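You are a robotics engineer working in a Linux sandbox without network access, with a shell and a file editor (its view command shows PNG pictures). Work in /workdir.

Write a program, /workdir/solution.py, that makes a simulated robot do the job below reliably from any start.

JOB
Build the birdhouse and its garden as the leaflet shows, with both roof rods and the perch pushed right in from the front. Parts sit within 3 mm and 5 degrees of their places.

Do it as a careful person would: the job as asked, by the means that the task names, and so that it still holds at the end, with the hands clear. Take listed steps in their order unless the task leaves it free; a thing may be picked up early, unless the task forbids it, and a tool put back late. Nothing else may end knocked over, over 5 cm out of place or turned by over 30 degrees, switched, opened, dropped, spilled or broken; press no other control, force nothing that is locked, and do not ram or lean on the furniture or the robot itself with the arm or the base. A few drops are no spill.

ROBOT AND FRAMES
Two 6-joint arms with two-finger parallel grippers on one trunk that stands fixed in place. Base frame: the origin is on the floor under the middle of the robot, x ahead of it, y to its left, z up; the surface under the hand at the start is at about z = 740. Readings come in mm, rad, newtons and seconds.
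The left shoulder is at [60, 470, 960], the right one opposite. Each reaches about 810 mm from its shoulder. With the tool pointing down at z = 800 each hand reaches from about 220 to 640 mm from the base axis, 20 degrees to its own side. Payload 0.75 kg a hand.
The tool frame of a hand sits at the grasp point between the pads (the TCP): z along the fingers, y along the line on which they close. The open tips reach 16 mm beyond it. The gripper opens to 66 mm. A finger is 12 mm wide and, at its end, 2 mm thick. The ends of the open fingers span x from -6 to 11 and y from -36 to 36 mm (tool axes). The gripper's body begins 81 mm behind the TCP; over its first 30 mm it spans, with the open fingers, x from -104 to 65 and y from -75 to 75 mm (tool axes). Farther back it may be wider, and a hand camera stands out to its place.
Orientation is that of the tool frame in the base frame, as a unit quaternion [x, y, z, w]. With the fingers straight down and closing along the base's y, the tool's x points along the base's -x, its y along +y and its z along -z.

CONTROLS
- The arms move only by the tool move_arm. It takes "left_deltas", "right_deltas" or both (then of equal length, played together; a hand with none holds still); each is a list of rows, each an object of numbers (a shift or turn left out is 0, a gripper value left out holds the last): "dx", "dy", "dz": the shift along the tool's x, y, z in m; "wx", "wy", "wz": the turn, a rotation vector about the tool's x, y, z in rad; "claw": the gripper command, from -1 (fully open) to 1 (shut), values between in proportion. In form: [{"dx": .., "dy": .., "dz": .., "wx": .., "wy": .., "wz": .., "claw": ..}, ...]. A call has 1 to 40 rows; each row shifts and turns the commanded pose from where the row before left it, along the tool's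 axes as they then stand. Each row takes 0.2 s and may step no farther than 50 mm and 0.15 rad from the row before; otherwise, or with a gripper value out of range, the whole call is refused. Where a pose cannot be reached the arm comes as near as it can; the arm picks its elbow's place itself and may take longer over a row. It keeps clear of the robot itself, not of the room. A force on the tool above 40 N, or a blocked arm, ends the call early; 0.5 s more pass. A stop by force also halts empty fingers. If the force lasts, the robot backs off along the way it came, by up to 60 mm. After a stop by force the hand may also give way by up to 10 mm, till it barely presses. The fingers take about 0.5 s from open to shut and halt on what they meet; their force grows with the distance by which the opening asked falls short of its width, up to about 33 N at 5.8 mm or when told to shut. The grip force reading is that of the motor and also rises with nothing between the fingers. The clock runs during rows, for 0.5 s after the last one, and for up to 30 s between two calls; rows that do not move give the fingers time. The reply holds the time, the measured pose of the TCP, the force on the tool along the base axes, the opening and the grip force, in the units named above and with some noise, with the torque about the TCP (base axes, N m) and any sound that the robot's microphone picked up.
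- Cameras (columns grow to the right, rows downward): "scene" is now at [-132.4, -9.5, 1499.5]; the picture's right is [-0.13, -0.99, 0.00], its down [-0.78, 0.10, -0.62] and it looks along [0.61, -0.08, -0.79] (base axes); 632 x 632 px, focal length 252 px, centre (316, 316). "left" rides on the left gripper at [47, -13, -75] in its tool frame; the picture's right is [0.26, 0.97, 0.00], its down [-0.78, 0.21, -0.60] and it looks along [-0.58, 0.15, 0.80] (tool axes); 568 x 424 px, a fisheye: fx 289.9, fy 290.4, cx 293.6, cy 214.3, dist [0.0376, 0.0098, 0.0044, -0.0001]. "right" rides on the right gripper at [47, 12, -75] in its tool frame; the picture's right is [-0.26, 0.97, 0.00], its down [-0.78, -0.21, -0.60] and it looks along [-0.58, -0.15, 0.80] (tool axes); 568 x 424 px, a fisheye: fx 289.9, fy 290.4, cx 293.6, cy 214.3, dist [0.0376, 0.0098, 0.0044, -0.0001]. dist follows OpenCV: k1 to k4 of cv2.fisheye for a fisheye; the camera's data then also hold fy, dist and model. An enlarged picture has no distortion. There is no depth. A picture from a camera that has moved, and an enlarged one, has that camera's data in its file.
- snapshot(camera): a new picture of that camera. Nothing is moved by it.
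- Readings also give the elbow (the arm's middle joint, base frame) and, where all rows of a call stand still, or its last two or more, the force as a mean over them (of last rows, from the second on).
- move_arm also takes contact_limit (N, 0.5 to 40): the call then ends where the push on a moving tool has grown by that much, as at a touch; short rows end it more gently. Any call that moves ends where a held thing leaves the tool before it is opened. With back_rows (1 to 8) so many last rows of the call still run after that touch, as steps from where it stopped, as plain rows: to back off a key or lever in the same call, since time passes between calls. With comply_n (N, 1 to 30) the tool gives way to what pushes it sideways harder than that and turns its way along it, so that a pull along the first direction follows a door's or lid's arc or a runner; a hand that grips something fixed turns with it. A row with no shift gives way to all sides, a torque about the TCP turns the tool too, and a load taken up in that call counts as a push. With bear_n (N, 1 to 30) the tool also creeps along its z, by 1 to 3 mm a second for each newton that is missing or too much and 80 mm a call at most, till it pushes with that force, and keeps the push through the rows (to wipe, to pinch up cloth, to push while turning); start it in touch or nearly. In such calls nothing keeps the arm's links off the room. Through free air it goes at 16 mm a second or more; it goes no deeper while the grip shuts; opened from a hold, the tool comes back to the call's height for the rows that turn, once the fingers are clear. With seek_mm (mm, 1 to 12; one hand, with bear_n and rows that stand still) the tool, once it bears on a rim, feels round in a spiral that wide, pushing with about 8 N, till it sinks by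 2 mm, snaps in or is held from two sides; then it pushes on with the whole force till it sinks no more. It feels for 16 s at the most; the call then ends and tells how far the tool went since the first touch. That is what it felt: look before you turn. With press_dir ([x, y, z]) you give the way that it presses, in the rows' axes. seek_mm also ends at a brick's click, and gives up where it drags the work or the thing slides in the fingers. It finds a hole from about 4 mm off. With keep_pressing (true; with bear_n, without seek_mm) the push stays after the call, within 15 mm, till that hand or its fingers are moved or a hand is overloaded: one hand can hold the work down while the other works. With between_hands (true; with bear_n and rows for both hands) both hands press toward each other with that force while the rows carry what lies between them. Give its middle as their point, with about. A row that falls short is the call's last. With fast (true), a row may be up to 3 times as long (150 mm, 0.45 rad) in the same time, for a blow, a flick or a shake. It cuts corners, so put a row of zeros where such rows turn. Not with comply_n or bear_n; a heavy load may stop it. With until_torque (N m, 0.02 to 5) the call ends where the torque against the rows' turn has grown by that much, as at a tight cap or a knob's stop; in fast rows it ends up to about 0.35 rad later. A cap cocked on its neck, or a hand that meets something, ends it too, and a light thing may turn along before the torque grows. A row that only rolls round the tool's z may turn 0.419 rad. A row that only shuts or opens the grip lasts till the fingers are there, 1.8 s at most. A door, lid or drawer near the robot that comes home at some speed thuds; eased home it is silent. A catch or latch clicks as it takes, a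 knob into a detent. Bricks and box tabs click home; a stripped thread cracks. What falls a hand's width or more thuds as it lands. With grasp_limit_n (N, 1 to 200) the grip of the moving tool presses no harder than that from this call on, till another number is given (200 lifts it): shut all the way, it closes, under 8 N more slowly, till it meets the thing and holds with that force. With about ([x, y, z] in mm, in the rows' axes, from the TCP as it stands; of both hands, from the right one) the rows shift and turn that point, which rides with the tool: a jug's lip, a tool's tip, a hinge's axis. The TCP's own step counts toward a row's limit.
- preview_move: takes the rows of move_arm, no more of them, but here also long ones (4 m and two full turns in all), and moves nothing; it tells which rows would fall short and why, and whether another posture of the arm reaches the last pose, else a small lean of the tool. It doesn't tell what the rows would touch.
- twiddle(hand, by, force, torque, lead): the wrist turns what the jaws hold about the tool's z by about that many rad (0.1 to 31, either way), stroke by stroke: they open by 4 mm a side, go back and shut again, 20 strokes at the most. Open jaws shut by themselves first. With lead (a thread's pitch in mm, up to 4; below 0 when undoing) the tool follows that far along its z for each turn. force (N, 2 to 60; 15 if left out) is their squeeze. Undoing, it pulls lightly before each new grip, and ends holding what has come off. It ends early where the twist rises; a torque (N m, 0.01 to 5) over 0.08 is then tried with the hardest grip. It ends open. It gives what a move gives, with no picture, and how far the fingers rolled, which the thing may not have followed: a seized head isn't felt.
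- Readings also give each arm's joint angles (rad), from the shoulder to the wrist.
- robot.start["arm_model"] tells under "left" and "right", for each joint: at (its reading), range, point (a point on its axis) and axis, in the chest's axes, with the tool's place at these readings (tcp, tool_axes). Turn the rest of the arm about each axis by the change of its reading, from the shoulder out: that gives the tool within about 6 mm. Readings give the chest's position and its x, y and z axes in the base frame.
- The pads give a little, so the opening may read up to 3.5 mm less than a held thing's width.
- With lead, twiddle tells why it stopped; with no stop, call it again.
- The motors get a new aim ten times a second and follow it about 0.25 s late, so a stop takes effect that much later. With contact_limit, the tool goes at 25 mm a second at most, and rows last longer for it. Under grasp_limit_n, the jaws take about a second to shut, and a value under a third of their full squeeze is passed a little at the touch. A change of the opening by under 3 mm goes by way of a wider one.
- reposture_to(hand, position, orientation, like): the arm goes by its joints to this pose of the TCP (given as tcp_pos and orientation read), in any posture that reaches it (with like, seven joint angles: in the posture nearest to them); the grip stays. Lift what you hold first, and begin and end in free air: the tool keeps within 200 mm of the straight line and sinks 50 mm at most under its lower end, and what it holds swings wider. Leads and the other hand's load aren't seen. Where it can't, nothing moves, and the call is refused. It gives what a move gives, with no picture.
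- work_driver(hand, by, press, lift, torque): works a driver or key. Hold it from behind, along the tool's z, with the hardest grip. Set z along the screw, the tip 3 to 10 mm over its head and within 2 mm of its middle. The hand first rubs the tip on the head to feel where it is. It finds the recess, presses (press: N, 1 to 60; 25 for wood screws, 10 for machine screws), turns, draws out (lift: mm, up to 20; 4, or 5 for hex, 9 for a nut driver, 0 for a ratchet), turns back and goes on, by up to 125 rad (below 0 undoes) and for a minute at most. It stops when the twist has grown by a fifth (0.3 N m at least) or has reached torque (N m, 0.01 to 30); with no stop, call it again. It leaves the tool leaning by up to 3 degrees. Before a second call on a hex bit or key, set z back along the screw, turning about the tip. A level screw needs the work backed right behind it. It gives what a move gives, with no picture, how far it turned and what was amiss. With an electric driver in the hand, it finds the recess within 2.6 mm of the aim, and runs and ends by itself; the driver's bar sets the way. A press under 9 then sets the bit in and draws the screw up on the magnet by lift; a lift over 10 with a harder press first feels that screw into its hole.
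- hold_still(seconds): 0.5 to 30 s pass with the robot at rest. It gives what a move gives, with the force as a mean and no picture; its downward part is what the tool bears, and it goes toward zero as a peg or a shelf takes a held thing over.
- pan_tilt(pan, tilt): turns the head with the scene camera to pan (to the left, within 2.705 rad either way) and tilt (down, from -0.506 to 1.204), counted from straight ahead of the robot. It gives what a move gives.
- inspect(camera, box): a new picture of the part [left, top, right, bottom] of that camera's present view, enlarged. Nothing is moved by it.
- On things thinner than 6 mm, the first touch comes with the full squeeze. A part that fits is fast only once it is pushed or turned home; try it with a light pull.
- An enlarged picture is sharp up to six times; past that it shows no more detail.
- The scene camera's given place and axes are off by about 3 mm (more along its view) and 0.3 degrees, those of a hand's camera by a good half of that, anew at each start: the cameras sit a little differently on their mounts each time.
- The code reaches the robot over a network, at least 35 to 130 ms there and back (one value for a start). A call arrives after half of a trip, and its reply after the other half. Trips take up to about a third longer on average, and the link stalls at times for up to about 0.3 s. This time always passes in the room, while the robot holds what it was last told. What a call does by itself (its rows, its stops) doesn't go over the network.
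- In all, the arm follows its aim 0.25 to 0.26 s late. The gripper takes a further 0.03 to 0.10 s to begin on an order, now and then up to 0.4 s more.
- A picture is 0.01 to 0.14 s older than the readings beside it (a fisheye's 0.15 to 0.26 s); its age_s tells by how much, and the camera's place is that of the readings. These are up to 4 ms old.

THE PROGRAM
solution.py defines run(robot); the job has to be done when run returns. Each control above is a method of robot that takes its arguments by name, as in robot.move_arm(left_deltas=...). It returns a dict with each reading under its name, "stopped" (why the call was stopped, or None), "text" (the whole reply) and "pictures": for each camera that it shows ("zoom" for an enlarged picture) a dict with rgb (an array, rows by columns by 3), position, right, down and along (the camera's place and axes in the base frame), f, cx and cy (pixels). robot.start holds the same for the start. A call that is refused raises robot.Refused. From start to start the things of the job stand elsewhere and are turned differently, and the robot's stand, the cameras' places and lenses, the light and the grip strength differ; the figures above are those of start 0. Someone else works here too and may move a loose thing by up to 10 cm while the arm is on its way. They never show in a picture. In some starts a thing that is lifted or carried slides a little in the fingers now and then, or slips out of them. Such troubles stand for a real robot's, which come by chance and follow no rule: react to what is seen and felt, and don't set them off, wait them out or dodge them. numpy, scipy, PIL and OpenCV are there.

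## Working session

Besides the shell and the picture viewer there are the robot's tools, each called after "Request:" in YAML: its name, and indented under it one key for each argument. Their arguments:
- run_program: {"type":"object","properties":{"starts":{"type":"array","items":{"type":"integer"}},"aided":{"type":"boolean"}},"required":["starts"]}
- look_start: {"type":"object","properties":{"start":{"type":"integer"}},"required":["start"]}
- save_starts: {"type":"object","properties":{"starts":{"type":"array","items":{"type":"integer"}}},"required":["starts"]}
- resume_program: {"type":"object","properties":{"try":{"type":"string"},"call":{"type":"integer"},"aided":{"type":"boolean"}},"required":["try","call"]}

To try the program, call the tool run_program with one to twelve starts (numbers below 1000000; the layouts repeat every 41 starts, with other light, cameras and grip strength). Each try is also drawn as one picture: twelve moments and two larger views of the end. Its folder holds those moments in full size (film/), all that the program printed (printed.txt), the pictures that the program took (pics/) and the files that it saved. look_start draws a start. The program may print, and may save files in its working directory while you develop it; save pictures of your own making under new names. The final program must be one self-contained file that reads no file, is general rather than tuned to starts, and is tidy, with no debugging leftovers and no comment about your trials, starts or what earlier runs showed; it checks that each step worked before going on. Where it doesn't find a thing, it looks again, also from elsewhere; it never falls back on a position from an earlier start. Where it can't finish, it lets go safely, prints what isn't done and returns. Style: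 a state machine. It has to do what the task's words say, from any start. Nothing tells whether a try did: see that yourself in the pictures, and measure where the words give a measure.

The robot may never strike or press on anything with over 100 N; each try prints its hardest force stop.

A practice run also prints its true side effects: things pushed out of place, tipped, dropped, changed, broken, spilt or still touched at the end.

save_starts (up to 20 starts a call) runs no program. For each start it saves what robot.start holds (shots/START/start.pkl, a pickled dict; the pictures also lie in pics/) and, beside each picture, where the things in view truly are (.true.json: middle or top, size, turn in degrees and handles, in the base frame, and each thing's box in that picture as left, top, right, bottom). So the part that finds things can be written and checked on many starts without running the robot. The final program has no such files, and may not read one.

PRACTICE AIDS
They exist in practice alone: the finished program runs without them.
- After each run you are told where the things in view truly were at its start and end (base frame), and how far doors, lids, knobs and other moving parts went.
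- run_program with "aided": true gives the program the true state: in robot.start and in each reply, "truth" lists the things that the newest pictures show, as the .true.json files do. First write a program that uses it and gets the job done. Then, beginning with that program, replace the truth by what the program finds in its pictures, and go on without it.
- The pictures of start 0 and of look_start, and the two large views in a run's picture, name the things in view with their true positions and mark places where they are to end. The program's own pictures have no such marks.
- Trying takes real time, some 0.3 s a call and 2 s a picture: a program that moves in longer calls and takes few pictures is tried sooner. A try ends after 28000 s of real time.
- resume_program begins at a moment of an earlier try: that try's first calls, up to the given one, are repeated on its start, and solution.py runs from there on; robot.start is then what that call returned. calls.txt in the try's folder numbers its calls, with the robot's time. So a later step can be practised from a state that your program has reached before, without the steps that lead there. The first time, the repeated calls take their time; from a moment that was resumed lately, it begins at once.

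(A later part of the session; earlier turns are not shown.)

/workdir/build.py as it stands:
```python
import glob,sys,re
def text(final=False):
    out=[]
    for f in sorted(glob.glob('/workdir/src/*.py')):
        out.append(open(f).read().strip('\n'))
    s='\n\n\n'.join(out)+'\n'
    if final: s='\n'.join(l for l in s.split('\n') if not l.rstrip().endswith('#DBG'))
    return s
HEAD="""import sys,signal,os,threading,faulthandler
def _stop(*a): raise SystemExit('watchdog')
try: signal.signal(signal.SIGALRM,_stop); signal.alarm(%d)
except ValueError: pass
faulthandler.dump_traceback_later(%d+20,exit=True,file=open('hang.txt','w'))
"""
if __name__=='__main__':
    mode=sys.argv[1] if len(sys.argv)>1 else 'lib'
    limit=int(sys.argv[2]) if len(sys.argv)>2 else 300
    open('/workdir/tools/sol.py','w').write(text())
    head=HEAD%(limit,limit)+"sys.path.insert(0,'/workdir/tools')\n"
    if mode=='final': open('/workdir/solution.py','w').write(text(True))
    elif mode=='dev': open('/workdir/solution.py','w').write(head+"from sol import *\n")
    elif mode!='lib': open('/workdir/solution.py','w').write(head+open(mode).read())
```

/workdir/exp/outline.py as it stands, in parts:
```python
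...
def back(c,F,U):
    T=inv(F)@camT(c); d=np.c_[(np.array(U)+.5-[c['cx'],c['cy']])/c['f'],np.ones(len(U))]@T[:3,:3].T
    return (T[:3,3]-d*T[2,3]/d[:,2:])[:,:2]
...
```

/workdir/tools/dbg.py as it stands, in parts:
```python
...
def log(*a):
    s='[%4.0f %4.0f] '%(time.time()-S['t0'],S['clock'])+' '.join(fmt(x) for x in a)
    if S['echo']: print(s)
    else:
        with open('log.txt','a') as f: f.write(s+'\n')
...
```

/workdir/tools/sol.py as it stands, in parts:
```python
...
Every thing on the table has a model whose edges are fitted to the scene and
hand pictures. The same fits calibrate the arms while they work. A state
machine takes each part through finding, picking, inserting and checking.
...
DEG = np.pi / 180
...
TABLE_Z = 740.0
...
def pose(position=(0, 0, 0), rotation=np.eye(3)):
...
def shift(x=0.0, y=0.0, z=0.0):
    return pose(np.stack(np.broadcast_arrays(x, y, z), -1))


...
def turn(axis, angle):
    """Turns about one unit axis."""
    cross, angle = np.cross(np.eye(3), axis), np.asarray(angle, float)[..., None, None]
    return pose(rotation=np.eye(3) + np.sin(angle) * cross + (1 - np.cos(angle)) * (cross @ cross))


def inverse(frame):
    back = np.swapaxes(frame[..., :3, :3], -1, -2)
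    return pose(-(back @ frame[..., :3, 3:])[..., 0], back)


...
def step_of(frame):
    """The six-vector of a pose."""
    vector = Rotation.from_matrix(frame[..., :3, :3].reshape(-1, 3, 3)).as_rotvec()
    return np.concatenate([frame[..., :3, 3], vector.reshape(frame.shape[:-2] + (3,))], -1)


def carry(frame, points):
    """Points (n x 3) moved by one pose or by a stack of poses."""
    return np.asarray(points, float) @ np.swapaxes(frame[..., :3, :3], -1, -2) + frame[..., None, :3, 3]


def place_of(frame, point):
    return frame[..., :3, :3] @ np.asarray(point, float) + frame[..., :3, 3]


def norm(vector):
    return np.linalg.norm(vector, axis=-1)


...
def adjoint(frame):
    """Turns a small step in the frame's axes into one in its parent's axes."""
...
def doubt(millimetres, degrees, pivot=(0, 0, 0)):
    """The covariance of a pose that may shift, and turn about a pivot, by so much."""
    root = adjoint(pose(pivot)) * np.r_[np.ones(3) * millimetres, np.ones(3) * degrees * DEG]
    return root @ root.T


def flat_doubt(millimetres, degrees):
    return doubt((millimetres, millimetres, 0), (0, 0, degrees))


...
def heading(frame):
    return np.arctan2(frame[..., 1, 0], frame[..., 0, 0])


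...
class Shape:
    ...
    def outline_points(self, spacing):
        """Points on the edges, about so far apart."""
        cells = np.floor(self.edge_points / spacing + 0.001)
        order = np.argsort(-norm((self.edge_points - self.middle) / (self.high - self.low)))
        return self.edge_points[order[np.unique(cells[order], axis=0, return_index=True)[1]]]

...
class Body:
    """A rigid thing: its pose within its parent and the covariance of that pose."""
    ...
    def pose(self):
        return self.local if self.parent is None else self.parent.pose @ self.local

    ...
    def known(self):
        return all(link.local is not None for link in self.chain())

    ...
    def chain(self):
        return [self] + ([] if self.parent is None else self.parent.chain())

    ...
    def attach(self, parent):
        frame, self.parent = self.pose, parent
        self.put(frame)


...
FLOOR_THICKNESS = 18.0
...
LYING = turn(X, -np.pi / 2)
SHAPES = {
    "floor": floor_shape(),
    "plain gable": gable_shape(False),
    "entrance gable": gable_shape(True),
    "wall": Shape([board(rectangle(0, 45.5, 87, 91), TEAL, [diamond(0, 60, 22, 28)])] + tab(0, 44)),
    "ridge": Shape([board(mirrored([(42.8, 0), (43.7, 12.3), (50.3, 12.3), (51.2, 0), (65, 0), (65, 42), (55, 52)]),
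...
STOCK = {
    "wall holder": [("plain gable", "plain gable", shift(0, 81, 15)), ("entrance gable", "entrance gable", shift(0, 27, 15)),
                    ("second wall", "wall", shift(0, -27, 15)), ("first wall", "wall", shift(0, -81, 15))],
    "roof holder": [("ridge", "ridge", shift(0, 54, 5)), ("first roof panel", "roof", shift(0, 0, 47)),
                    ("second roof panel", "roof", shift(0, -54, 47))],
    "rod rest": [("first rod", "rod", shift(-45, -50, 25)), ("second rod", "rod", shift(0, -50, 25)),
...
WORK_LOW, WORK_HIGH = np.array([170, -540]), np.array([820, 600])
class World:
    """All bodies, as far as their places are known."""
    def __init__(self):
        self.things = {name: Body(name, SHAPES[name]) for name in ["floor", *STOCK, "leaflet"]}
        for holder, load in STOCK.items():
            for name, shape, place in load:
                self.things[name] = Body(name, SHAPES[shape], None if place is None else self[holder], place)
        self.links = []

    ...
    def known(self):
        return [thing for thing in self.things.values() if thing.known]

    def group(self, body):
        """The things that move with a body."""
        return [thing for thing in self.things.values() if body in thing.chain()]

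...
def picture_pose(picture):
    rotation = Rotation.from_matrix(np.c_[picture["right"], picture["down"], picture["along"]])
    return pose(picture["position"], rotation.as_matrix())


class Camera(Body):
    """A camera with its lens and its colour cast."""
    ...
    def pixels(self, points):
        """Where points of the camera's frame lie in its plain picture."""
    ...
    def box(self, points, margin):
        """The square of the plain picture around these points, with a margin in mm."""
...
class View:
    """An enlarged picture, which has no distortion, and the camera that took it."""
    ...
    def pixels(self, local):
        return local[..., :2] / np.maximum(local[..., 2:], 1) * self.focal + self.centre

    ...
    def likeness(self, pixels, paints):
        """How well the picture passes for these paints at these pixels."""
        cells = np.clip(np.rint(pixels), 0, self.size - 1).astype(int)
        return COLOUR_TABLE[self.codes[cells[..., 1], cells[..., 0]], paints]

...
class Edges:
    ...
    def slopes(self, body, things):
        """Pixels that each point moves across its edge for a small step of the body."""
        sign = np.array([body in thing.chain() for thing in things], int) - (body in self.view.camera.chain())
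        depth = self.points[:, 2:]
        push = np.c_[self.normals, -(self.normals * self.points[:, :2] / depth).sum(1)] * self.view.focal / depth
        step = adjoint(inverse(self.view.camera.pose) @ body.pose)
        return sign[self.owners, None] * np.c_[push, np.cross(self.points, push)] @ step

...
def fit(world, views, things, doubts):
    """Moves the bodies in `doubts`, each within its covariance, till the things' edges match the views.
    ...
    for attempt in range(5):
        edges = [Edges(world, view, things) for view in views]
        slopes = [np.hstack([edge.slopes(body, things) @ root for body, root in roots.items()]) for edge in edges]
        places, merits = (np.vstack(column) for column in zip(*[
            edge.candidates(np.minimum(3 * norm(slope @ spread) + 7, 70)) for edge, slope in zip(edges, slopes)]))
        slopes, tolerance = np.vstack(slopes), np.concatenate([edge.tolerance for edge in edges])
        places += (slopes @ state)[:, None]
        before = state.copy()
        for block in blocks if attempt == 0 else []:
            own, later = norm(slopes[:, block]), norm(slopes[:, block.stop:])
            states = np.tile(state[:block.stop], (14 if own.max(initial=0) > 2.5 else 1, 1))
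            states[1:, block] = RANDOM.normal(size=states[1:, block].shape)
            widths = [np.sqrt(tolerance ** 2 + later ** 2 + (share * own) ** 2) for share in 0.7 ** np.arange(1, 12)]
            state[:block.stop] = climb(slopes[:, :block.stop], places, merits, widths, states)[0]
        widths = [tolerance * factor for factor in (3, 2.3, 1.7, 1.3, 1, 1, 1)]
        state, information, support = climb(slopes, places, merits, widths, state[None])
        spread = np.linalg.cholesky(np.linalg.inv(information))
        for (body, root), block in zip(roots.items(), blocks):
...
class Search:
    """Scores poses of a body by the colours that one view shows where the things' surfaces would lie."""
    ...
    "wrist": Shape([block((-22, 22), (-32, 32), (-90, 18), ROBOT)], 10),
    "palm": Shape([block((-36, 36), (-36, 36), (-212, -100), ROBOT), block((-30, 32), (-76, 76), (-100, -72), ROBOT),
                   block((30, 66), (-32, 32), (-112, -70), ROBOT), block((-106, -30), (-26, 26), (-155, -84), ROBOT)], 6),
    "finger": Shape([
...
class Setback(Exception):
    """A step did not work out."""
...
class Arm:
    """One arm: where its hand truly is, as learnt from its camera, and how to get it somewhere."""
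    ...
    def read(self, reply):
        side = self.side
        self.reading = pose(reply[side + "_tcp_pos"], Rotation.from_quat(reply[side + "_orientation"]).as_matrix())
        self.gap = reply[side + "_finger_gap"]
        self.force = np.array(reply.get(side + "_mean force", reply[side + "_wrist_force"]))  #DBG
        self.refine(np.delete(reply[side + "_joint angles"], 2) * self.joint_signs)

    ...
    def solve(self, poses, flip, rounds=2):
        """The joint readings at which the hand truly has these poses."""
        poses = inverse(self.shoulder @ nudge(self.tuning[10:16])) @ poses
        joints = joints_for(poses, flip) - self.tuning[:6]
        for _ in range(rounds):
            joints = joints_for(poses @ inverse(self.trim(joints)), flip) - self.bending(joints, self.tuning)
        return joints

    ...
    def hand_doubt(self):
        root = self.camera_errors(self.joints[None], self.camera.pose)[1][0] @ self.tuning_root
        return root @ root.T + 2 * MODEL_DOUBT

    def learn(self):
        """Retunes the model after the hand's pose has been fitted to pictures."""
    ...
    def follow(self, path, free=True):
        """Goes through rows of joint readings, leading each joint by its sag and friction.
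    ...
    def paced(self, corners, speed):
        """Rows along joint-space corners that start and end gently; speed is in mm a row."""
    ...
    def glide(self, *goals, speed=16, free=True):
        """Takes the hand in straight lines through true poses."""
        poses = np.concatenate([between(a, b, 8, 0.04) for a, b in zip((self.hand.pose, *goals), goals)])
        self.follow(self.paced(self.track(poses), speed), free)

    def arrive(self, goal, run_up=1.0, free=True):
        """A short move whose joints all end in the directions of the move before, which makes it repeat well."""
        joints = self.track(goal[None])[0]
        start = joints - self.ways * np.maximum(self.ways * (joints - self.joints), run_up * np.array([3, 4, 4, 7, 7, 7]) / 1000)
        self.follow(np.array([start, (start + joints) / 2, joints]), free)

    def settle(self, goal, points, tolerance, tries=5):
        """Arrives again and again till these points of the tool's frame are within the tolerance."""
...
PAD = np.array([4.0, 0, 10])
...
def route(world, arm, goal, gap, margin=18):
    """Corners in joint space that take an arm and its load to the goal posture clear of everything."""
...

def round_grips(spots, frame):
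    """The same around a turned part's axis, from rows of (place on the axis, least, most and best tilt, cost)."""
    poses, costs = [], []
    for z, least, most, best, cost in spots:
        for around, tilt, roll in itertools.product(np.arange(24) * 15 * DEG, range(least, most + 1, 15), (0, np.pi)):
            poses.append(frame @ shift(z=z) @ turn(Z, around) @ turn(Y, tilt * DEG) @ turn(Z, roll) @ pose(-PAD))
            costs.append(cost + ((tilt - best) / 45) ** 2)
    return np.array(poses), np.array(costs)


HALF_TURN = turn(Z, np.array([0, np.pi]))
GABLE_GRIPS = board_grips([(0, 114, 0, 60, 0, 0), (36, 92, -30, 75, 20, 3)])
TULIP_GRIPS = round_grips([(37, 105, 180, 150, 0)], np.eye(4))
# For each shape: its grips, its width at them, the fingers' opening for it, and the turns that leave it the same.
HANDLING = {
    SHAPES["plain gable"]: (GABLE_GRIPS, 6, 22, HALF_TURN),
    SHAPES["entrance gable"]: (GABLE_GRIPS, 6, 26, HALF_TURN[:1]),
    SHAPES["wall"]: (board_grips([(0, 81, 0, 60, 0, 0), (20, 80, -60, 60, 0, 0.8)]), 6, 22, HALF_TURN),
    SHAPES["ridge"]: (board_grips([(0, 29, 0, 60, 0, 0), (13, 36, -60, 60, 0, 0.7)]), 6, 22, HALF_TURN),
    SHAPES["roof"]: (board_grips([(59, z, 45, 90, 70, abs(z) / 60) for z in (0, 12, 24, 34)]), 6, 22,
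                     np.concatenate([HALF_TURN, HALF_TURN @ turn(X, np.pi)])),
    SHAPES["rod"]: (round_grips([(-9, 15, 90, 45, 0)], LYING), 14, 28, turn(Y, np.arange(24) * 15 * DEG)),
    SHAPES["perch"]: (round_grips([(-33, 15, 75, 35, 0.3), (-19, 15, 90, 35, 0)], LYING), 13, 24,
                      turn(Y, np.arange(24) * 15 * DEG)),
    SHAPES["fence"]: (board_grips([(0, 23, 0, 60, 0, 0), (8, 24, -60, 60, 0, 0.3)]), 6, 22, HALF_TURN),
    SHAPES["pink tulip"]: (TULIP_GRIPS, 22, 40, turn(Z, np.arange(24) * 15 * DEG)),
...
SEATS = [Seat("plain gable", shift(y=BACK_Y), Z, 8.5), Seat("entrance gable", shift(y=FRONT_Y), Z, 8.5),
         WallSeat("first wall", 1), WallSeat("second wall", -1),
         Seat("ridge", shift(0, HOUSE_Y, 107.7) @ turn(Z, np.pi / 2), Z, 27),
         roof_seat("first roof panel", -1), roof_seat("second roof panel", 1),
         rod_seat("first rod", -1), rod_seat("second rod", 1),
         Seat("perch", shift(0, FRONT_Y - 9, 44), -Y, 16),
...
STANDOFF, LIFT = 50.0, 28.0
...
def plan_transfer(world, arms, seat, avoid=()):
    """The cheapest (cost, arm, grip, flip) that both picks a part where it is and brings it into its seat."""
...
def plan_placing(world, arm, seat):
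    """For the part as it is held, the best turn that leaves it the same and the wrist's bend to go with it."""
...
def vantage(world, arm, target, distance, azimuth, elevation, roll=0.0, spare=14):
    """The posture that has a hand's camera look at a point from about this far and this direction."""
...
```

```bash
cd /workdir && python3 - <<'EOF'
p='/workdir/src/e_arm.py';s=open(p).read()
s=s.replace("(-100, -72), ROBOT)","(-102, -78), ROBOT)").replace("(-112, -70), ROBOT)","(-112, -72), ROBOT)")
open(p,'w').write(s)
p='/workdir/src/f_plan.py';s=open(p).read()
a=s.index("def round_grips");b=s.index("HALF_TURN =")
s=s[:a]+'''def round_grips(spots, frame, sink):
    """The same around a turned part, from rows of (place on its axis, least, most and best tilt, cost).

    The fingertips reach no more than `sink` beyond the axis.
    """
    poses, costs = [], []
    for z, least, most, best, cost in spots:
        for around, tilt, roll in itertools.product(np.arange(24) * 15 * DEG, range(least, most + 1, 15), (0, np.pi)):
            beyond = 6 * np.sin(tilt * DEG) + 5 * abs(np.cos(tilt * DEG))
            poses.append(frame @ turn(Z, around) @ shift(min(sink - beyond, 0), 0, z) @ turn(Y, tilt * DEG)
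                         @ turn(Z, roll) @ pose(-PAD))
            costs.append(cost + ((tilt - best) / 45) ** 2)
    return np.array(poses), np.array(costs)


'''+s[b:]
s=s.replace("150, 0)], np.eye(4))","150, 0)], np.eye(4), 8)").replace("45, 0)], LYING)","45, 0)], LYING, 6)").replace("(-19, 15, 90, 35, 0)], LYING)","(-19, 15, 90, 35, 0)], LYING, 3.5)")
s=s.replace("(8, 24, -60, 60, 0, 0.3)])","(8, 24, -60, 60, 0, 0.3), (23, 24, -45, 45, 0, 1.2)])")
s=s.replace("(20, 80, -60, 60, 0, 0.8)])","(12, 82, -45, 45, 0, 0.3), (22, 83, -45, 45, 0, 0.8)])")
open(p,'w').write(s)
p='/workdir/src/d_vision.py';s=open(p).read()
s=s.replace("        for block in blocks if attempt == 0 else []:\n","        for block in [block for block in blocks if attempt == 0 and slopes[:, block].any()]:\n")
open(p,'w').write(s)
EOF
cat > src/g_eyes.py <<'EOF'
# ---------------------------------------------------------------- looking

BASES = ["floor", *STOCK]


def outline(*bodies):
    return np.vstack([carry(body.pose, body.shape.corners) for body in bodies])


def agreement(things):
    """The share of these things' edges that the last fit found."""
    return sum(thing.seen * thing.match for thing in things) / (sum(thing.seen for thing in things) + 3)


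class Eyes:
    """Keeps the world's model in step with what the three cameras show."""

    def __init__(self, robot, world, arms):
        self.robot, self.world, self.arms = robot, world, arms
        picture = robot.start["pictures"]["scene"]
        self.scene = Camera("scene", picture, None, picture_pose(picture))

    def view(self, camera, points, margin=12):
        reply = self.robot.inspect(camera=camera.name, box=camera.box(points, margin))
        return View(reply["pictures"]["zoom"], camera)

    def overview(self):
        return self.view(self.scene, [(x, y, TABLE_Z) for x in (230, 800) for y in (-470, 560)])

    def play_of(self, thing):
        """How far a thing may have moved since it was last seen."""
        if thing.name in BASES:
            return flat_doubt(2, 1)
        if thing.parent is None:
            return doubt((3, 3, 1), 5, thing.shape.middle)
        if thing.parent.name in BASES:
            return doubt(1, (2.5, 1, 0.7))
        to_thing = adjoint(inverse(thing.local))
        return to_thing @ doubt((2, 1, 2), (1.5, 4, 1.5), PAD) @ to_thing.T

    def look(self, parts, points, arms=(), margin=12):
        """Fits the parts, the bases and the arms' hands to new pictures of these points.

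        Tells whether the parts, and the bases that show well, are about where they were thought to be.
        """
        world = self.world
        views = [self.view(self.scene, points, margin + 25)] + [self.view(arm.camera, points, margin) for arm in arms]
        bases = [world[name] for name in BASES if world[name].known]
        things = bases + [part for part in parts if part not in bases]
        doubts = {base: self.play_of(base) for base in bases}
        doubts.update({arm.hand: arm.hand_doubt() for arm in arms})
        doubts.update({thing: self.play_of(thing) for thing in things})
        before = {body: body.local for body in doubts}
        for widen in (1, 3, 7):
            fit(world, views, things, {body: covariance * widen ** 2 for body, covariance in doubts.items()})
            if all(thing.match > 0.5 or thing.seen < (60 if thing in bases else 12) for thing in things):
                for arm in arms:
                    arm.learn()
                return True
            for body, local in before.items():
                body.local = local
        return False

    def stances(self, body):
        """The poses, but for place and heading, in which a thing may rest on its own."""
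        shape = body.shape
        if body.name in BASES + ["leaflet"]:
            return shift(z=[TABLE_Z - max(shape.low[2], -FLOOR_THICKNESS) * (body.name == "floor")])
        if "tulip" in body.name:
            turns = [np.eye(4), np.eye(4), turn(X, 84 * DEG)]
        elif shape in (SHAPES["rod"], SHAPES["perch"]):
            turns = [np.eye(4)]
        else:
            turns = [turn(X, np.pi / 2), turn(X, -np.pi / 2)]
        return np.array([shift(z=TABLE_Z + level - carry(frame, shape.edge_points)[:, 2].min()) @ frame
                         for frame in turns for level in (0, 0, 10, 18)])

    def plausible(self, body, poses):
        """Which poses have the thing on the table in front of the leaflet, and not up in the air."""
        world = self.world
        middles = place_of(poses, body.shape.middle)
        if body.name == "leaflet":
            return (np.abs(heading(poses)) < 0.3) & (poses[:, 0, 3] > 560) & (poses[:, 0, 3] < 800)
        lowest = carry(poses, body.shape.outline_points(10))[..., 2].min(1)
        borne = lowest < TABLE_Z + 4
        for base in (world[name] for name in BASES if world[name].known and world[name] is not body):
            borne |= np.abs(base.shape.distance(carry(inverse(base.pose), np.c_[middles[:, :2], lowest]))) < 9
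        return borne & (middles[:, :2] > WORK_LOW).all(1) & (middles[:, :2] < (world.far_edge, WORK_HIGH[1])).all(1)

    def find(self, body, view):
        """Seeks a thing anywhere in a view by its colours, then tries the best places by its edges in close-ups."""
        world, before = self.world, (body.parent, body.local)
        body.parent, body.local = None, np.eye(4)
        things, fixed = world.group(body), body.name in BASES + ["leaflet"]
        search = Search(world, view, body, things)
        guesses = search.guesses(self.stances(body), 20000 if body.name == "leaflet" else 4000)
        guesses = guesses[self.plausible(body, guesses)][:2500]
        leads = search.best(guesses, flat_doubt(body.shape.radius / 10, 10), 6) if len(guesses) else []
        log("find", body.name, [(int(a), round(float(c), 2), f[:3, 3].round().tolist(), int(heading(f) / DEG)) for a, c, f in leads])  #DBG
        frames = [frame for gain, share, frame in leads if gain > 0.6 * leads[0][0] and share > 0.25]
        if frames and body.name == "floor":
            frames.insert(1, frames[0] @ turn(Z, np.pi))
        nominal = {thing: thing.local for thing in things}
        best, close_up, aim = (0.55, None), None, np.zeros(3)
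        for frame in frames:
            for thing, local in {**nominal, body: frame}.items():
                thing.local = local
            if norm(body.middle - aim) > 30:
                if best[1] is not None:
                    continue
                close_up, aim = self.view(view.camera, outline(*things), 25), body.middle
            doubts = {thing: self.play_of(thing) for thing in things}
            doubts[body] = flat_doubt(body.shape.radius / 25, 3) if fixed else doubt((4, 4, 1), 8, body.shape.middle)
            fit(world, [close_up], things, doubts)
            if agreement(things) > best[0]:
                best = (agreement(things), close_up, {thing: thing.local for thing in things})
        for thing, local in (nominal if best[1] is None else best[2]).items():
            thing.local = local
        if best[1] is None:
            body.parent, body.local = before
        else:  #DBG
            log("found", body.name, body.middle, heading(body.pose) / DEG, best[0])  #DBG
        return best[1]

    def survey(self):
        """Finds the table's edges, the floor and the holders, and levels the scene camera on them."""
        world, view = self.world, self.overview()
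        if self.find(world["leaflet"], view):
            world.far_edge = world["leaflet"].pose[0, 3] + 30
        close_ups = [self.find(world[name], view) for name in BASES]
        if not all(close_ups):
            raise Setback("the floor or a holder is not to be seen")
        things = [thing for thing in world.known() if thing.name != "leaflet"]
        to_camera = adjoint(inverse(self.scene.pose) @ pose(world["floor"].middle))
        doubts = {self.scene: to_camera @ doubt((0, 0, 4), (0.3, 0.3, 0)) @ to_camera.T}
        fit(world, close_ups, things, {**doubts, **{thing: self.play_of(thing) for thing in things}})
        strips = np.array([[(x, y, TABLE_Z) for y in range(-300, 400, 20)] for x in range(200, 420, 4)])
        cloth = view.likeness(view.pixels(carry(inverse(self.scene.pose), strips)), CLOTH).mean(1) > 0.35
        world.near_edge = strips[np.argmax(cloth), 0, 0]
        log("table", world.near_edge, world.far_edge)  #DBG
        for thing in world.things.values():
            if not thing.known and thing.name != "leaflet":
                self.find(thing, view)
EOF
sed -i 's/        self.links = \[\]/        self.links = []\n        self.near_edge, self.far_edge = WORK_LOW[0], WORK_HIGH[0]/' src/c_world.py
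cat > src/h_hands.py <<'EOF'
# ---------------------------------------------------------------- handling

class Bench:
    """The two arms and their eyes: the skills that the job is made of."""

    def __init__(self, robot):
        self.world = World()
        self.arms = left, right = Arm(robot, "left"), Arm(robot, "right")
        left.other, right.other = right, left
        self.world.links = [Body("platform", SHAPES["platform"], None, np.eye(4)),
                            *left.limbs, *left.fingers, *right.limbs, *right.fingers]
        self.eyes = Eyes(robot, self.world, self.arms)
        self.floor = self.world["floor"]

    def travel(self, arm, joints, speed=36):
        if np.abs(joints - arm.joints).max() > 0.02:
            arm.follow(arm.paced(route(self.world, arm, joints, arm.gap), speed))

    def stand_aside(self, arm):
        """Draws an arm in and swings it out of the scene camera's view of the table."""
        self.travel(arm, np.array([0.45 * arm.sign, -0.45, 1.95, 0, 1.45, 0]))

    def watch(self, arm):
        """Sets an idle arm aside with its camera on the house."""
        self.travel(arm, vantage(self.world, arm, place_of(self.floor.pose, (0, 10, 60)), 400, 1.8 * arm.sign, 0.5))

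    def calibrate(self, arm):
        """Looks at the things on an arm's side in several postures, from high up at first."""
        names = ("wall holder", "floor", "garden holder") if arm.sign > 0 else ("roof holder", "floor", "rod rest")
        for name, distance, elevation, roll in ((1, 400, 1.0, 0), (0, 380, 1.1, 0.8), (2, 290, 1.4, -1.5), (1, 280, 1.1, 2.2)):
            things = self.world.group(self.world[names[name]])
            target = outline(*things).mean(0)
            toward = arm.shoulder[:3, 3] - target
            self.travel(arm, vantage(self.world, arm, target, distance, np.arctan2(toward[1], toward[0]), elevation, roll))
            self.eyes.look(things, outline(*things), [arm], 40)

    def take(self, arm, part, grip, flip):
        """Looks at a part from close by, grips it and lifts it clear."""
        _, width, opening, _ = HANDLING[part.shape]
        self.travel(arm, arm.solve(part.pose @ grip @ shift(z=-STANDOFF), flip))
        if not self.eyes.look([part], outline(*part.chain()), [arm]):
            raise Setback(f"the {part.name} is not where it was")
        tool = part.pose @ grip
        arm.grip(opening)
        arm.glide(tool @ shift(z=-22))
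        arm.glide(tool)
        arm.settle(tool, [PAD], 0.9, 3)
        arm.grip(0)
        log("gripped", part.name, arm.gap)  #DBG
        if not width - 4 < arm.gap < width + 2:
            raise Setback(f"the fingers missed the {part.name}")
        part.attach(arm.hand)
        arm.held = part
        arm.glide(shift(z=14) @ arm.hand.pose, speed=6, free=False)
        arm.glide(shift(z=LIFT - 14) @ arm.hand.pose)

    def let_go(self, arm, base):
        """Opens the fingers a little and draws them back."""
        part, arm.held = arm.held, None
        part.attach(base)
        arm.grip(arm.gap + 7)
        arm.glide(arm.hand.pose @ shift(z=-30), free=False)
EOF
cat > exp/e1.py <<'EOF'
from sol import *
import dbg,traceback
def err(seat,W,twin):
    d=step_of(inverse(W['floor'].pose@seat.local@twin)@W[seat.part].pose);return d[:3],d[3:]/DEG
def insert(B,arm,seat,others):
    W=B.world;part=W[seat.part];twin,flip=plan_placing(W,arm,seat)
    def at(d): return B.floor.pose@pose(seat.out*d)@seat.local@twin@inverse(part.local)
    B.travel(arm,arm.solve(at(seat.depth+25),flip))
    def look():
        l=part.local;ok=B.eyes.look([part]+others,np.vstack([outline(part),carry(B.floor.pose@seat.local,part.shape.corners)]),[arm,arm.other],20)
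        d=step_of(part.local@inverse(l));log('look',ok,'in hand',d[:3],d[3:]/DEG,'err',*err(seat,W,twin))
    look()
    for k in range(4):
        arm.glide(at(seat.depth+4));look()
        tip=[place_of(part.local,(0,0,-8))]
        arm.settle(at(seat.depth+2.5),tip,0.6,4)
        arm.arrive(at(seat.depth-4),free=False);log('peck',*err(seat,W,twin),arm.force)
        if err(seat,W,twin)[0][2]<seat.depth-2: break
    for d in (0,-3,-8):
        arm.glide(at(d),speed=3,free=False);log('push',d,*err(seat,W,twin),arm.force)
    look()
    B.let_go(arm,B.floor);arm.grip(66);look()
def run(robot):
    B=Bench(robot);W=B.world;L,R=B.arms
    for a in B.arms: B.stand_aside(a)
    B.eyes.survey()
    for a in (R,L):
        B.calibrate(a);B.watch(a)
    done=[]
    for seat in SEATS[:2]:
        c,arm,grip,flip=plan_transfer(W,[L],seat)
        if arm is None: continue
        B.take(arm,W[seat.part],grip,flip);insert(B,arm,seat,done);done.append(W[seat.part])
EOF
python3 build.py exp/e1.py 600
```

```text
(no output)
```

Request:
run_program:
  starts: [6,13]

```text
start 6: the program crashed; ended at 224 s after 150 calls; force stops 0; side effects: none; picture: runs/014_start6/film.png
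truly, at the start (base frame, mm): birdhouse floor middle [457.0, 7.0, 749.0], turned -91.0 degrees; plain gable middle [501.0, 414.0, 818.0], turned -1.0 degrees; entrance gable middle [500.0, 357.0, 818.0], turned -1.0 degrees; side wall middle [498.0, 306.0, 796.0], turned -1.0 degrees; roof panel middle [528.0, -186.0, 787.0], turned 178.0 degrees; side wall middle [497.0, 252.0, 796.0], turned -1.0 degrees; roof panel middle [531.0, -240.0, 787.0], turned 178.0 degrees; ridge board middle [525.0, -133.0, 771.0], turned 3.0 degrees; picket fence middle [294.0, 184.0, 770.0], turned 5.0 degrees; wooden tulip middle [485.0, 151.0, 767.0], turned -179.0 degrees; picket fence middle [299.0, 135.0, 770.0], turned 5.0 degrees; wooden tulip middle [324.0, 384.0, 767.0], turned 61.0 degrees; roof rod middle [344.0, -187.0, 765.0], turned 9.0 degrees; roof rod middle [299.0, -194.0, 765.0], turned 9.0 degrees; perch middle [388.0, -181.0, 765.0], turned 9.0 degrees; garden holder middle [292.0, 209.0, 747.0], turned -85.0 degrees
truly, at the end (base frame, mm): birdhouse floor middle [457.0, 7.0, 749.0], turned -91.0 degrees; plain gable middle [536.0, 4.0, 830.0], turned -91.0 degrees; entrance gable middle [437.0, 7.0, 821.0], turned -91.0 degrees; side wall middle [498.0, 306.0, 796.0], turned -1.0 degrees; roof panel middle [528.0, -186.0, 787.0], turned 178.0 degrees; side wall middle [497.0, 252.0, 796.0], turned -1.0 degrees; roof panel middle [531.0, -240.0, 787.0], turned 178.0 degrees; ridge board middle [525.0, -133.0, 771.0], turned 3.0 degrees; picket fence middle [294.0, 184.0, 770.0], turned 5.0 degrees; wooden tulip middle [485.0, 151.0, 767.0], turned -179.0 degrees; picket fence middle [299.0, 135.0, 770.0], turned 5.0 degrees; wooden tulip middle [324.0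, 384.0, 767.0], turned 61.0 degrees; roof rod middle [344.0, -187.0, 765.0], turned 9.0 degrees; roof rod middle [299.0, -194.0, 765.0], turned 9.0 degrees; perch middle [388.0, -181.0, 765.0], turned 9.0 degrees; rod rest middle [344.0, -191.0, 754.0], turned 9.0 degrees
watchdog

start 13: the program crashed; ended at 231 s after 151 calls; force stops 0; side effects: bird front is still touched; picture: runs/014_start13/film.png
truly, at the start (base frame, mm): birdhouse floor middle [455.0, 62.0, 749.0], turned -99.0 degrees; plain gable middle [532.0, 394.0, 818.0], turned -1.0 degrees; entrance gable middle [531.0, 337.0, 818.0], turned -1.0 degrees; side wall middle [531.0, 286.0, 796.0], turned -1.0 degrees; roof panel middle [524.0, -182.0, 787.0], turned -176.0 degrees; side wall middle [530.0, 232.0, 796.0], turned -1.0 degrees; roof panel middle [532.0, -235.0, 787.0], turned -176.0 degrees; ridge board middle [515.0, -128.0, 771.0], turned 9.0 degrees; picket fence middle [373.0, 264.0, 770.0], turned 4.0 degrees; wooden tulip middle [296.0, 222.0, 767.0], turned -3.0 degrees; picket fence middle [377.0, 214.0, 770.0], turned 4.0 degrees; wooden tulip middle [271.0, 309.0, 767.0], turned 52.0 degrees; roof rod middle [320.0, -162.0, 765.0], turned -1.0 degrees; roof rod middle [275.0, -161.0, 765.0], turned -1.0 degrees; perch middle [394.0, -203.0, 746.0], turned -178.0 degrees; rod rest middle [319.0, -166.0, 754.0], turned -1.0 degrees
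truly, at the end (base frame, mm): birdhouse floor middle [455.0, 62.0, 749.0], turned -100.0 degrees; plain gable middle [531.0, 49.0, 821.0], turned -99.0 degrees; entrance gable middle [435.0, 67.0, 832.0], turned -99.0 degrees; side wall middle [531.0, 286.0, 796.0], turned -1.0 degrees; roof panel middle [524.0, -182.0, 787.0], turned -176.0 degrees; side wall middle [530.0, 232.0, 796.0], turned -1.0 degrees; roof panel middle [532.0, -235.0, 787.0], turned -176.0 degrees; ridge board middle [515.0, -128.0, 771.0], turned 9.0 degrees; picket fence middle [373.0, 264.0, 770.0], turned 4.0 degrees; wooden tulip middle [296.0, 222.0, 767.0], turned -3.0 degrees; picket fence middle [377.0, 214.0, 770.0], turned 4.0 degrees; wooden tulip middle [271.0, 309.0, 767.0], turned 52.0 degrees; roof rod middle [320.0, -162.0, 765.0], turned -1.0 degrees; roof rod middle [275.0, -161.0, 765.0], turned -1.0 degrees; perch middle [394.0, -203.0, 746.0], turned -178.0 degrees; rod rest middle [319.0, -166.0, 754.0], turned -1.0 degrees
watchdog
```

```bash
cd /workdir; grep -v "learn" runs/014_start6/log.txt | cut -c1-230 | head -130
```

```text
[  17   10] find leaflet [(60065, 0.81, [806.0, -9.0, 740.0], -3), (59700, 0.8, [813.0, -11.0, 740.0], 0), (59437, 0.8, [805.0, -9.0, 740.0], -4), (57781, 0.78, [791.0, -49.0, 740.0], 0), (57630, 0.8, [820.0, 34.0, 740.0], -16), (
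[  19   10]   fit 1 0.0s leaflet 144/43% | moved leaflet 27.0mm 3.7d (2.9s)
[  19   10]   fit 2 0.0s leaflet 144/43% | moved leaflet 31.7mm 0.6d (3.1s)
[  19   10]   fit 3 0.0s leaflet 144/46% | moved leaflet 25.5mm 3.8d (2.8s)
[  21   10]   fit 4 0.0s leaflet 144/46% | moved leaflet 11.6mm 1.1d (1.2s)
[  22   10]   fit 5 0.0s leaflet 142/11% | moved leaflet 5.1mm 1.0d (0.6s)
[  24   10]   fit 6 0.0s leaflet 144/44% | moved leaflet 17.8mm 3.2d (2.0s)
[  24   10] find floor [(16416, 0.95, [457.0, 3.0, 758.0], -92), (16416, 0.95, [456.0, 3.0, 758.0], -91), (16415, 0.95, [456.0, 2.0, 758.0], -91), (16402, 0.95, [456.0, 1.0, 758.0], -91), (16151, 0.93, [456.0, 2.0, 758.0], 90), (1
[  26   10]   fit 7 0.0s floor 464/92% | moved floor 1.4mm 1.4d (0.5s)
[  26   10]   fit 8 0.0s floor 461/52% | moved floor 1.4mm 1.4d (0.5s)
[  26   10]   fit 9 0.0s floor 464/93% | moved 
[  26   10]   fit 10 0.0s floor 464/92% | moved floor 1.1mm 0.4d (0.3s)
[  27   10]   fit 11 0.0s floor 464/92% | moved floor 2.0mm 0.6d (0.4s)
[  27   10]   fit 12 0.0s floor 461/52% | moved floor 1.1mm 1.1d (0.4s)
[  27   10]   fit 13 0.0s floor 461/52% | moved floor 2.1mm 0.3d (0.4s)
[  27   10] found floor [455.19   2.83 749.  ] -90.77 0.92
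[  28   10] find wall holder [(9760, 0.83, [498.0, 331.0, 740.0], -2), (9704, 0.83, [498.0, 331.0, 740.0], -2), (9680, 0.82, [498.0, 329.0, 740.0], -3), (9386, 0.81, [498.0, 331.0, 740.0], -4), (1122, 0.11, [524.0, 390.0, 740.0], 
[  31   10]   fit 14 0.3s wall holder 103/98% plain gable 183/98% entrance gable 303/96% second wall 152/96% first wall 150/98% | moved wall holder 1.4mm 1.5d (0.6s)
[  31   10]   fit 15 0.3s wall holder 103/98% plain gable 200/92% entrance gable 303/96% second wall 152/96% first wall 150/98% | moved wall holder 1.6mm 1.3d (0.5s)
[  31   10]   fit 16 0.3s wall holder 103/98% plain gable 197/93% entrance gable 301/96% second wall 152/96% first wall 151/98% | moved 
[  32   10]   fit 17 0.3s wall holder 103/98% plain gable 183/99% entrance gable 303/96% second wall 152/97% first wall 150/98% | moved wall holder 1.3mm 2.6d (0.9s)
[  32   10] found wall holder [497.6  329.35 747.5 ] -1.43 0.97
[  33   10] find roof holder [(8555, 0.86, [528.0, -191.0, 740.0], 4), (5723, 0.59, [528.0, -191.0, 740.0], -176), (4173, 0.43, [535.0, -190.0, 740.0], -85), (4117, 0.43, [536.0, -190.0, 740.0], -85), (4109, 0.43, [536.0, -191.0, 
[  36   10]   fit 18 0.1s roof holder 103/95% ridge 105/92% first roof panel 161/93% second roof panel 168/96% | moved roof holder 1.7mm 1.2d (0.5s)
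[  36   10]   fit 19 0.1s roof holder 123/82% ridge 128/19% first roof panel 158/92% second roof panel 143/24% | moved roof holder 1.1mm 0.6d (0.3s)
[  36   10] found roof holder [ 526.71 -191.3   749.5 ] 3.17 0.94
[  37   10] find rod rest [(7627, 0.9, [342.0, -196.0, 740.0], 8), (7612, 0.9, [342.0, -196.0, 740.0], 8), (6453, 0.75, [342.0, -195.0, 740.0], -171), (6037, 0.74, [340.0, -195.0, 740.0], -82), (5964, 0.73, [342.0, -196.0, 740.0],
[  40   10]   fit 20 0.1s rod rest 148/90% first rod 76/91% second rod 72/81% | moved 
[  40   10]   fit 21 0.1s rod rest 148/90% first rod 77/90% second rod 72/81% | moved 
[  40   10]   fit 22 0.1s rod rest 141/58% first rod 43/10% second rod 77/22% | moved rod rest 1.0mm 0.6d (0.4s)
[  40   10]   fit 23 0.1s rod rest 149/34% first rod 78/13% second rod 76/8% | moved rod rest 4.6mm 1.4d (1.4s)
[  41   10]   fit 24 0.1s rod rest 149/34% first rod 78/13% second rod 75/7% | moved rod rest 6.7mm 4.7d (2.4s)
[  41   10]   fit 25 0.1s rod rest 149/34% first rod 78/13% second rod 74/7% | moved rod rest 7.4mm 2.2d (2.2s)
[  41   10] found rod rest [ 342.21 -195.81  754.  ] 8.87 0.88
[  42   10] find garden holder [(6446, 0.9, [292.0, 206.0, 740.0], 5), (6438, 0.9, [291.0, 206.0, 740.0], 4), (6427, 0.9, [292.0, 207.0, 740.0], 5), (4910, 0.68, [292.0, 204.0, 740.0], -173), (4898, 0.68, [292.0, 203.0, 740.0], -1
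[  45   10]   fit 26 0.1s garden holder 104/94% first fence 112/97% second fence 123/99% | moved garden holder 1.4mm 0.1d (0.3s)
[  46   10]   fit 27 0.1s garden holder 104/95% first fence 111/97% second fence 123/99% | moved 
[  46   10]   fit 28 0.0s garden holder 104/94% first fence 111/98% second fence 123/99% | moved garden holder 1.7mm 0.1d (0.4s)
[  46   10]   fit 29 0.1s garden holder 103/89% first fence 109/3% second fence 103/3% | moved garden holder 2.0mm 1.5d (0.7s)
[  46   10]   fit 30 0.1s garden holder 103/89% first fence 108/2% second fence 103/3% | moved garden holder 2.8mm 0.7d (0.7s)
[  46   10] found garden holder [290.38 205.52 747.5 ] 5.26 0.97
[  49   10]   fit 31 3.6s floor 662/94% wall holder 148/97% roof holder 211/94% rod rest 227/91% garden holder 120/94% plain gable 182/98% entrance gable 310/96% second wall 173/95% first wall 199/99% ridge 174/92% first roof pane
[  50   10] table 200.00 820
[  50   10] find perch [(258, 0.55, [392.0, -176.0, 757.0], 2), (234, 0.5, [395.0, -215.0, 757.0], -175), (209, 0.57, [398.0, -178.0, 747.0], 2), (196, 0.6, [394.0, -218.0, 747.0], 168), (115, 0.4, [385.0, -180.0, 747.0], 30), (32
[  56   10]   fit 32 0.0s perch 29/89% | moved perch 2.1mm 5.0d (0.7s)
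[  56   10]   fit 33 0.0s perch 22/52% | moved 
[  56   10]   fit 34 0.0s perch 4/100% | moved perch 1.3mm 2.1d (0.5s)
[  56   10]   fit 35 0.0s perch 8/40% | moved 
[  56   10] found perch [ 391.6  -187.52  756.58] 7.63 0.81
[  56   10] find pink tulip [(339, 0.63, [808.0, -132.0, 748.0], 116), (339, 0.63, [812.0, -133.0, 748.0], -57), (335, 0.65, [812.0, -134.0, 748.0], 146), (331, 0.64, [813.0, -135.0, 748.0], -36), (314, 0.61, [807.0, -246.0, 748.0
[  58   10]   fit 36 0.0s pink tulip 50/26% | moved pink tulip 2.6mm 3.9d (0.7s)
[  58   10]   fit 37 0.0s pink tulip 55/22% | moved pink tulip 3.8mm 4.0d (1.0s)
[  58   10]   fit 38 0.0s pink tulip 56/17% | moved pink tulip 3.4mm 4.4d (0.7s)
[  58   10]   fit 39 0.0s pink tulip 51/19% | moved pink tulip 3.4mm 6.7d (1.0s)
[  59   10]   fit 40 0.0s pink tulip 53/15% | moved 
[  61   10]   fit 41 0.0s pink tulip 50/20% | moved pink tulip 4.0mm 6.3d (1.1s)
[  61   10] find yellow tulip [(292, 0.63, [320.0, 380.0, 748.0], -78), (289, 0.66, [322.0, 380.0, 748.0], -120), (284, 0.62, [320.0, 380.0, 748.0], -18), (281, 0.63, [321.0, 380.0, 748.0], 50), (277, 0.64, [320.0, 379.0, 748.0], 
[  63   10]   fit 42 0.0s yellow tulip 73/96% | moved yellow tulip 2.2mm 3.1d (0.7s)
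[  63   10]   fit 43 0.0s yellow tulip 82/97% | moved yellow tulip 1.3mm 2.2d (0.5s)
[  63   10]   fit 44 0.0s yellow tulip 72/97% | moved yellow tulip 2.4mm 2.5d (0.7s)
[  63   10]   fit 45 0.0s yellow tulip 76/95% | moved yellow tulip 1.2mm 1.6d (0.4s)
[  63   10]   fit 46 0.0s yellow tulip 70/96% | moved yellow tulip 2.5mm 2.4d (0.7s)
[  63   10]   fit 47 0.0s yellow tulip 72/97% | moved yellow tulip 2.6mm 3.5d (0.8s)
[  63   10] found yellow tulip [322.02 380.92 766.8 ] -15.91 0.94
[  74   28]   fit 48 0.2s floor 906/92% wall holder 37/87% roof holder 98/96% rod rest 58/98% garden holder 42/97% | moved right hand 5.2mm 2.2d (1.2s)
[  82   32]   fit 49 0.4s floor 304/86% roof holder 191/95% rod rest 124/94% ridge 220/82% first roof panel 288/89% second roof panel 276/91% | moved right hand 5.6mm 0.2d (2.1s)
[  94   38]   fit 50 0.3s floor 174/72% roof holder 73/98% rod rest 241/90% first rod 141/90% second rod 137/88% | moved 
[ 108   46]   fit 51 0.2s floor 765/95% wall holder 36/92% roof holder 113/91% rod rest 31/98% garden holder 23/95% | moved right hand 1.4mm 0.1d (0.7s)
[ 125   56]   fit 52 0.3s floor 874/94% roof holder 112/85% rod rest 41/63% garden holder 32/100% | moved left hand 9.1mm 4.6d (2.4s)
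[ 134   59]   fit 53 0.6s floor 76/93% wall holder 211/97% plain gable 284/92% entrance gable 401/92% second wall 209/94% first wall 205/98% | moved wall holder 1.0mm 0.0d (0.5s), left hand 2.9mm 0.2d (1.3s)
[ 145   65]   fit 54 0.2s floor 152/83% wall holder 81/99% garden holder 178/98% first fence 215/93% second fence 171/88% | moved left hand 2.4mm 0.5d (1.2s)
[ 160   73]   fit 55 0.1s floor 645/93% roof holder 96/92% rod rest 52/76% garden holder 18/100% | moved left hand 2.6mm 0.2d (1.1s)
[ 170   79]   plan plain gable left pick 2.5 place 0.0 zpick [ 0.87 -0.02 -0.5 ] xz -0.9 zplace [-0.01 -0.87 -0.5 ] xz -0.9 q [-0.21  0.2   2.46 -0.28 -0.65  0.11] [-0.56  0.89  1.08 -1.2   0.86  1.67] checks 1 1
[ 183   83]   fit 56 0.1s wall holder 135/96% plain gable 199/97% | moved left hand 2.0mm 0.7d (1.3s)
[ 192   89]   settle [ 0.47  0.11 -0.56] 0.74
[ 195   90] gripped plain gable 5.20
[ 229  101]   fit 57 0.4s floor 459/99% wall holder 45/83% roof holder 95/84% rod rest 63/46% plain gable 496/92% | moved wall holder 2.1mm 0.2d (1.1s), rod rest 2.1mm 0.9d (1.4s), left hand 2.4mm 0.3d (1.5s), right hand 1.3mm 0.2
[ 229  101]   fit 58 0.5s floor 459/99% wall holder 45/83% roof holder 97/84% rod rest 57/53% plain gable 493/92% | moved wall holder 2.4mm 0.2d (0.4s), rod rest 3.2mm 0.8d (0.6s), left hand 2.6mm 0.4d (0.6s), right hand 1.4mm 0.2
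[ 229  101] look True in hand [ 3.45 -0.14  0.5 ] [-0.27 -0.43 -0.24] err [ 1.4   1.29 36.4 ] [ 0.29 -0.25  0.15]
[ 243  104]   fit 59 0.3s floor 430/99% wall holder 43/81% roof holder 103/79% rod rest 73/49% plain gable 501/92% | moved 
[ 243  104]   fit 60 0.3s floor 430/99% wall holder 43/81% roof holder 103/79% rod rest 73/49% plain gable 501/92% | moved rod rest 1.0mm 0.1d (0.2s)
[ 244  104]   fit 61 0.4s floor 430/99% wall holder 43/81% roof holder 103/79% rod rest 73/49% plain gable 501/92% | moved rod rest 1.0mm 0.1d (0.1s)
[ 244  104] look False in hand [-0. -0. -0.] [0. 0. 0.] err [-1.3   0.92 11.76] [ 0.23  0.12 -0.08]
[ 244  104]   settle [0.97 1.31 0.76] 1.80
[ 250  107]   settle [-0.66  1.21 -1.93] 2.37
[ 255  109]   settle [-0.04  0.44 -0.97] 1.07
[ 259  111]   settle [ 0.64  0.13 -1.39] 1.54
[ 267  114] peck [1.06 1.04 8.02] [ 0.35 -0.24 -0.18] [ 2.5 -0.7 -1.1]
[ 278  116]   fit 62 0.3s floor 429/99% wall holder 44/82% roof holder 105/79% rod rest 70/46% plain gable 485/92% | moved 
[ 278  116]   fit 63 0.3s floor 429/99% wall holder 44/83% roof holder 105/78% rod rest 71/46% plain gable 486/92% | moved 
[ 278  116]   fit 64 0.3s floor 429/99% wall holder 44/83% roof holder 105/78% rod rest 71/45% plain gable 486/92% | moved 
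[ 278  116] look False in hand [-0. -0. -0.] [0. 0. 0.] err [ 0.99  1.07 14.9 ] [ 0.39 -0.26 -0.12]
[ 278  116]   settle [ 1.11 -1.04  3.9 ] 4.19
[ 284  119]   settle [ 1.72 -1.05  3.83] 4.33
[ 288  120]   settle [-1.54  0.24  1.68] 2.29
[ 293  122]   settle [ 0.97 -0.41  1.01] 1.46
[ 301  126] peck [1.15 0.19 7.97] [ 0.32 -0.29 -0.28] [0.3 0.9 1.1]
[ 311  127]   fit 65 0.3s floor 428/99% wall holder 43/82% roof holder 101/77% rod rest 80/51% plain gable 445/93% | moved plain gable 1.2mm 0.7d (0.4s)
[ 311  127] look True in hand [ 0.04 -0.15 -0.08] [-0.39 -0.09  0.5 ] err [-0.23 -0.18  5.82] [0.57 0.17 0.02]
[ 311  127]   settle [-0.09  0.25 -5.18] 5.19
[ 317  129]   settle [-0.73 -1.51  3.35] 3.75
[ 321  131]   settle [-0.6  0.9 -1.2] 1.62
[ 325  133]   settle [0.51 1.11 1.05] 1.61
[ 335  136] peck [1.53 0.86 9.13] [ 0.45 -0.2  -0.24] [-4.6  3.1  1.6]
[ 345  138]   fit 66 0.3s floor 394/99% wall holder 43/81% roof holder 102/75% rod rest 73/48% plain gable 502/91% | moved 
[ 345  138]   fit 67 0.3s floor 394/99% wall holder 43/81% roof holder 102/76% rod rest 73/47% plain gable 502/90% | moved 
[ 345  138]   fit 68 0.3s floor 394/99% wall holder 43/81% roof holder 102/77% rod rest 73/48% plain gable 502/90% | moved 
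[ 345  138] look False in hand [-0. -0. -0.] [0. 0. 0.] err [ 0.6  -1.72  8.81] [-0.5   0.    0.09]
[ 345  138]   settle [-1.79 -0.58 -2.19] 2.89
[ 351  141]   settle [-1.4   0.4  -2.24] 2.67
[ 355  142]   settle [0.03 0.11 0.08] 0.14
[ 361  144] peck [ 0.83  2.76 10.52] [ 0.54 -0.19  0.26] [-2.7  2.  -0.2]
[ 366  147] push 0 [2.76 3.66 8.91] [ 0.82 -0.72  0.16] [ 7.9 -4.6  1.2]
[ 372  149] push -3 [3.08 3.01 8.21] [ 0.88 -0.63 -0.06] [-3.7  0.5  1.2]
[ 379  152] push -8 [5.45 4.87 8.22] [ 0.63 -1.55  0.56] [ 5.1 -1.5  4.3]
[ 387  152]   fit 69 0.3s floor 416/99% wall holder 41/81% roof holder 102/80% rod rest 66/51% plain gable 500/92% | moved rod rest 1.2mm 0.3d (0.7s), plain gable 3.7mm 1.9d (0.8s)
[ 387  152] look True in hand [-0.45  0.16  0.07] [ 0.84  1.56 -0.67] err [2.23 2.77 8.72] [-0.35  0.    0.1 ]
[ 403  157]   fit 70 0.3s floor 412/99% wall holder 42/82% roof holder 115/81% rod rest 46/52% plain gable 608/92% | moved 
[ 403  157] look True in hand [ 0.    0.03 -0.5 ] [0.36 0.   0.  ] err [2.23 2.74 8.72] [0.  0.  0.1]
[ 403  157]   plan entrance gable left pick 0.1 place 0.3 zpick [ 0.26 -0.01 -0.97] xz -0.3 zplace [-0.   -0.26 -0.97] xz -0.3 q [-0.28  0.28  1.86  0.1   0.69 -0.35] [-0.85  0.81  0.92 -0.18  1.15  0.75] checks 1 1
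[ 416  163]   fit 71 0.1s wall holder 184/97% entrance gable 456/94% | moved wall holder 2.4mm 0.3d (1.2s), left hand 1.2mm 0.3d (1.1s)
[ 424  168]   settle [0.26 0.38 0.35] 0.58
[ 427  169] gripped entrance gable 4.80
[ 454  178]   fit 72 0.9s floor 798/95% wall holder 47/78% roof holder 76/72% rod rest 46/65% garden holder 27/96% entrance gable 690/93% plain gable 464/94% | moved wall holder 2.4mm 0.3d (1.2s), rod rest 4.1mm 0.2d (2.0s), garde
[ 454  178] look True in hand [ 0.35  0.24 -0.45] [-0.28 -0.03 -0.08] err [ 1.88 -0.2  38.16] [ 0.5  -0.4  -0.22]
[ 469  182]   fit 73 0.6s floor 777/93% wall holder 51/81% roof holder 71/75% rod rest 40/87% garden holder 26/82% entrance gable 682/93% plain gable 380/93% | moved 
[ 469  182] look True in hand [-0.04 -0.05 -0.15] [-0.09 -0.05  0.11] err [ 0.59  0.02 13.85] [ 0.21 -0.14 -0.14]
[ 469  182]   settle [ 0.04 -0.61  2.85] 2.91
[ 475  184]   settle [-0.82  2.31  0.63] 2.53
[ 479  186]   settle [ 0.47  1.14 -2.07] 2.41
```

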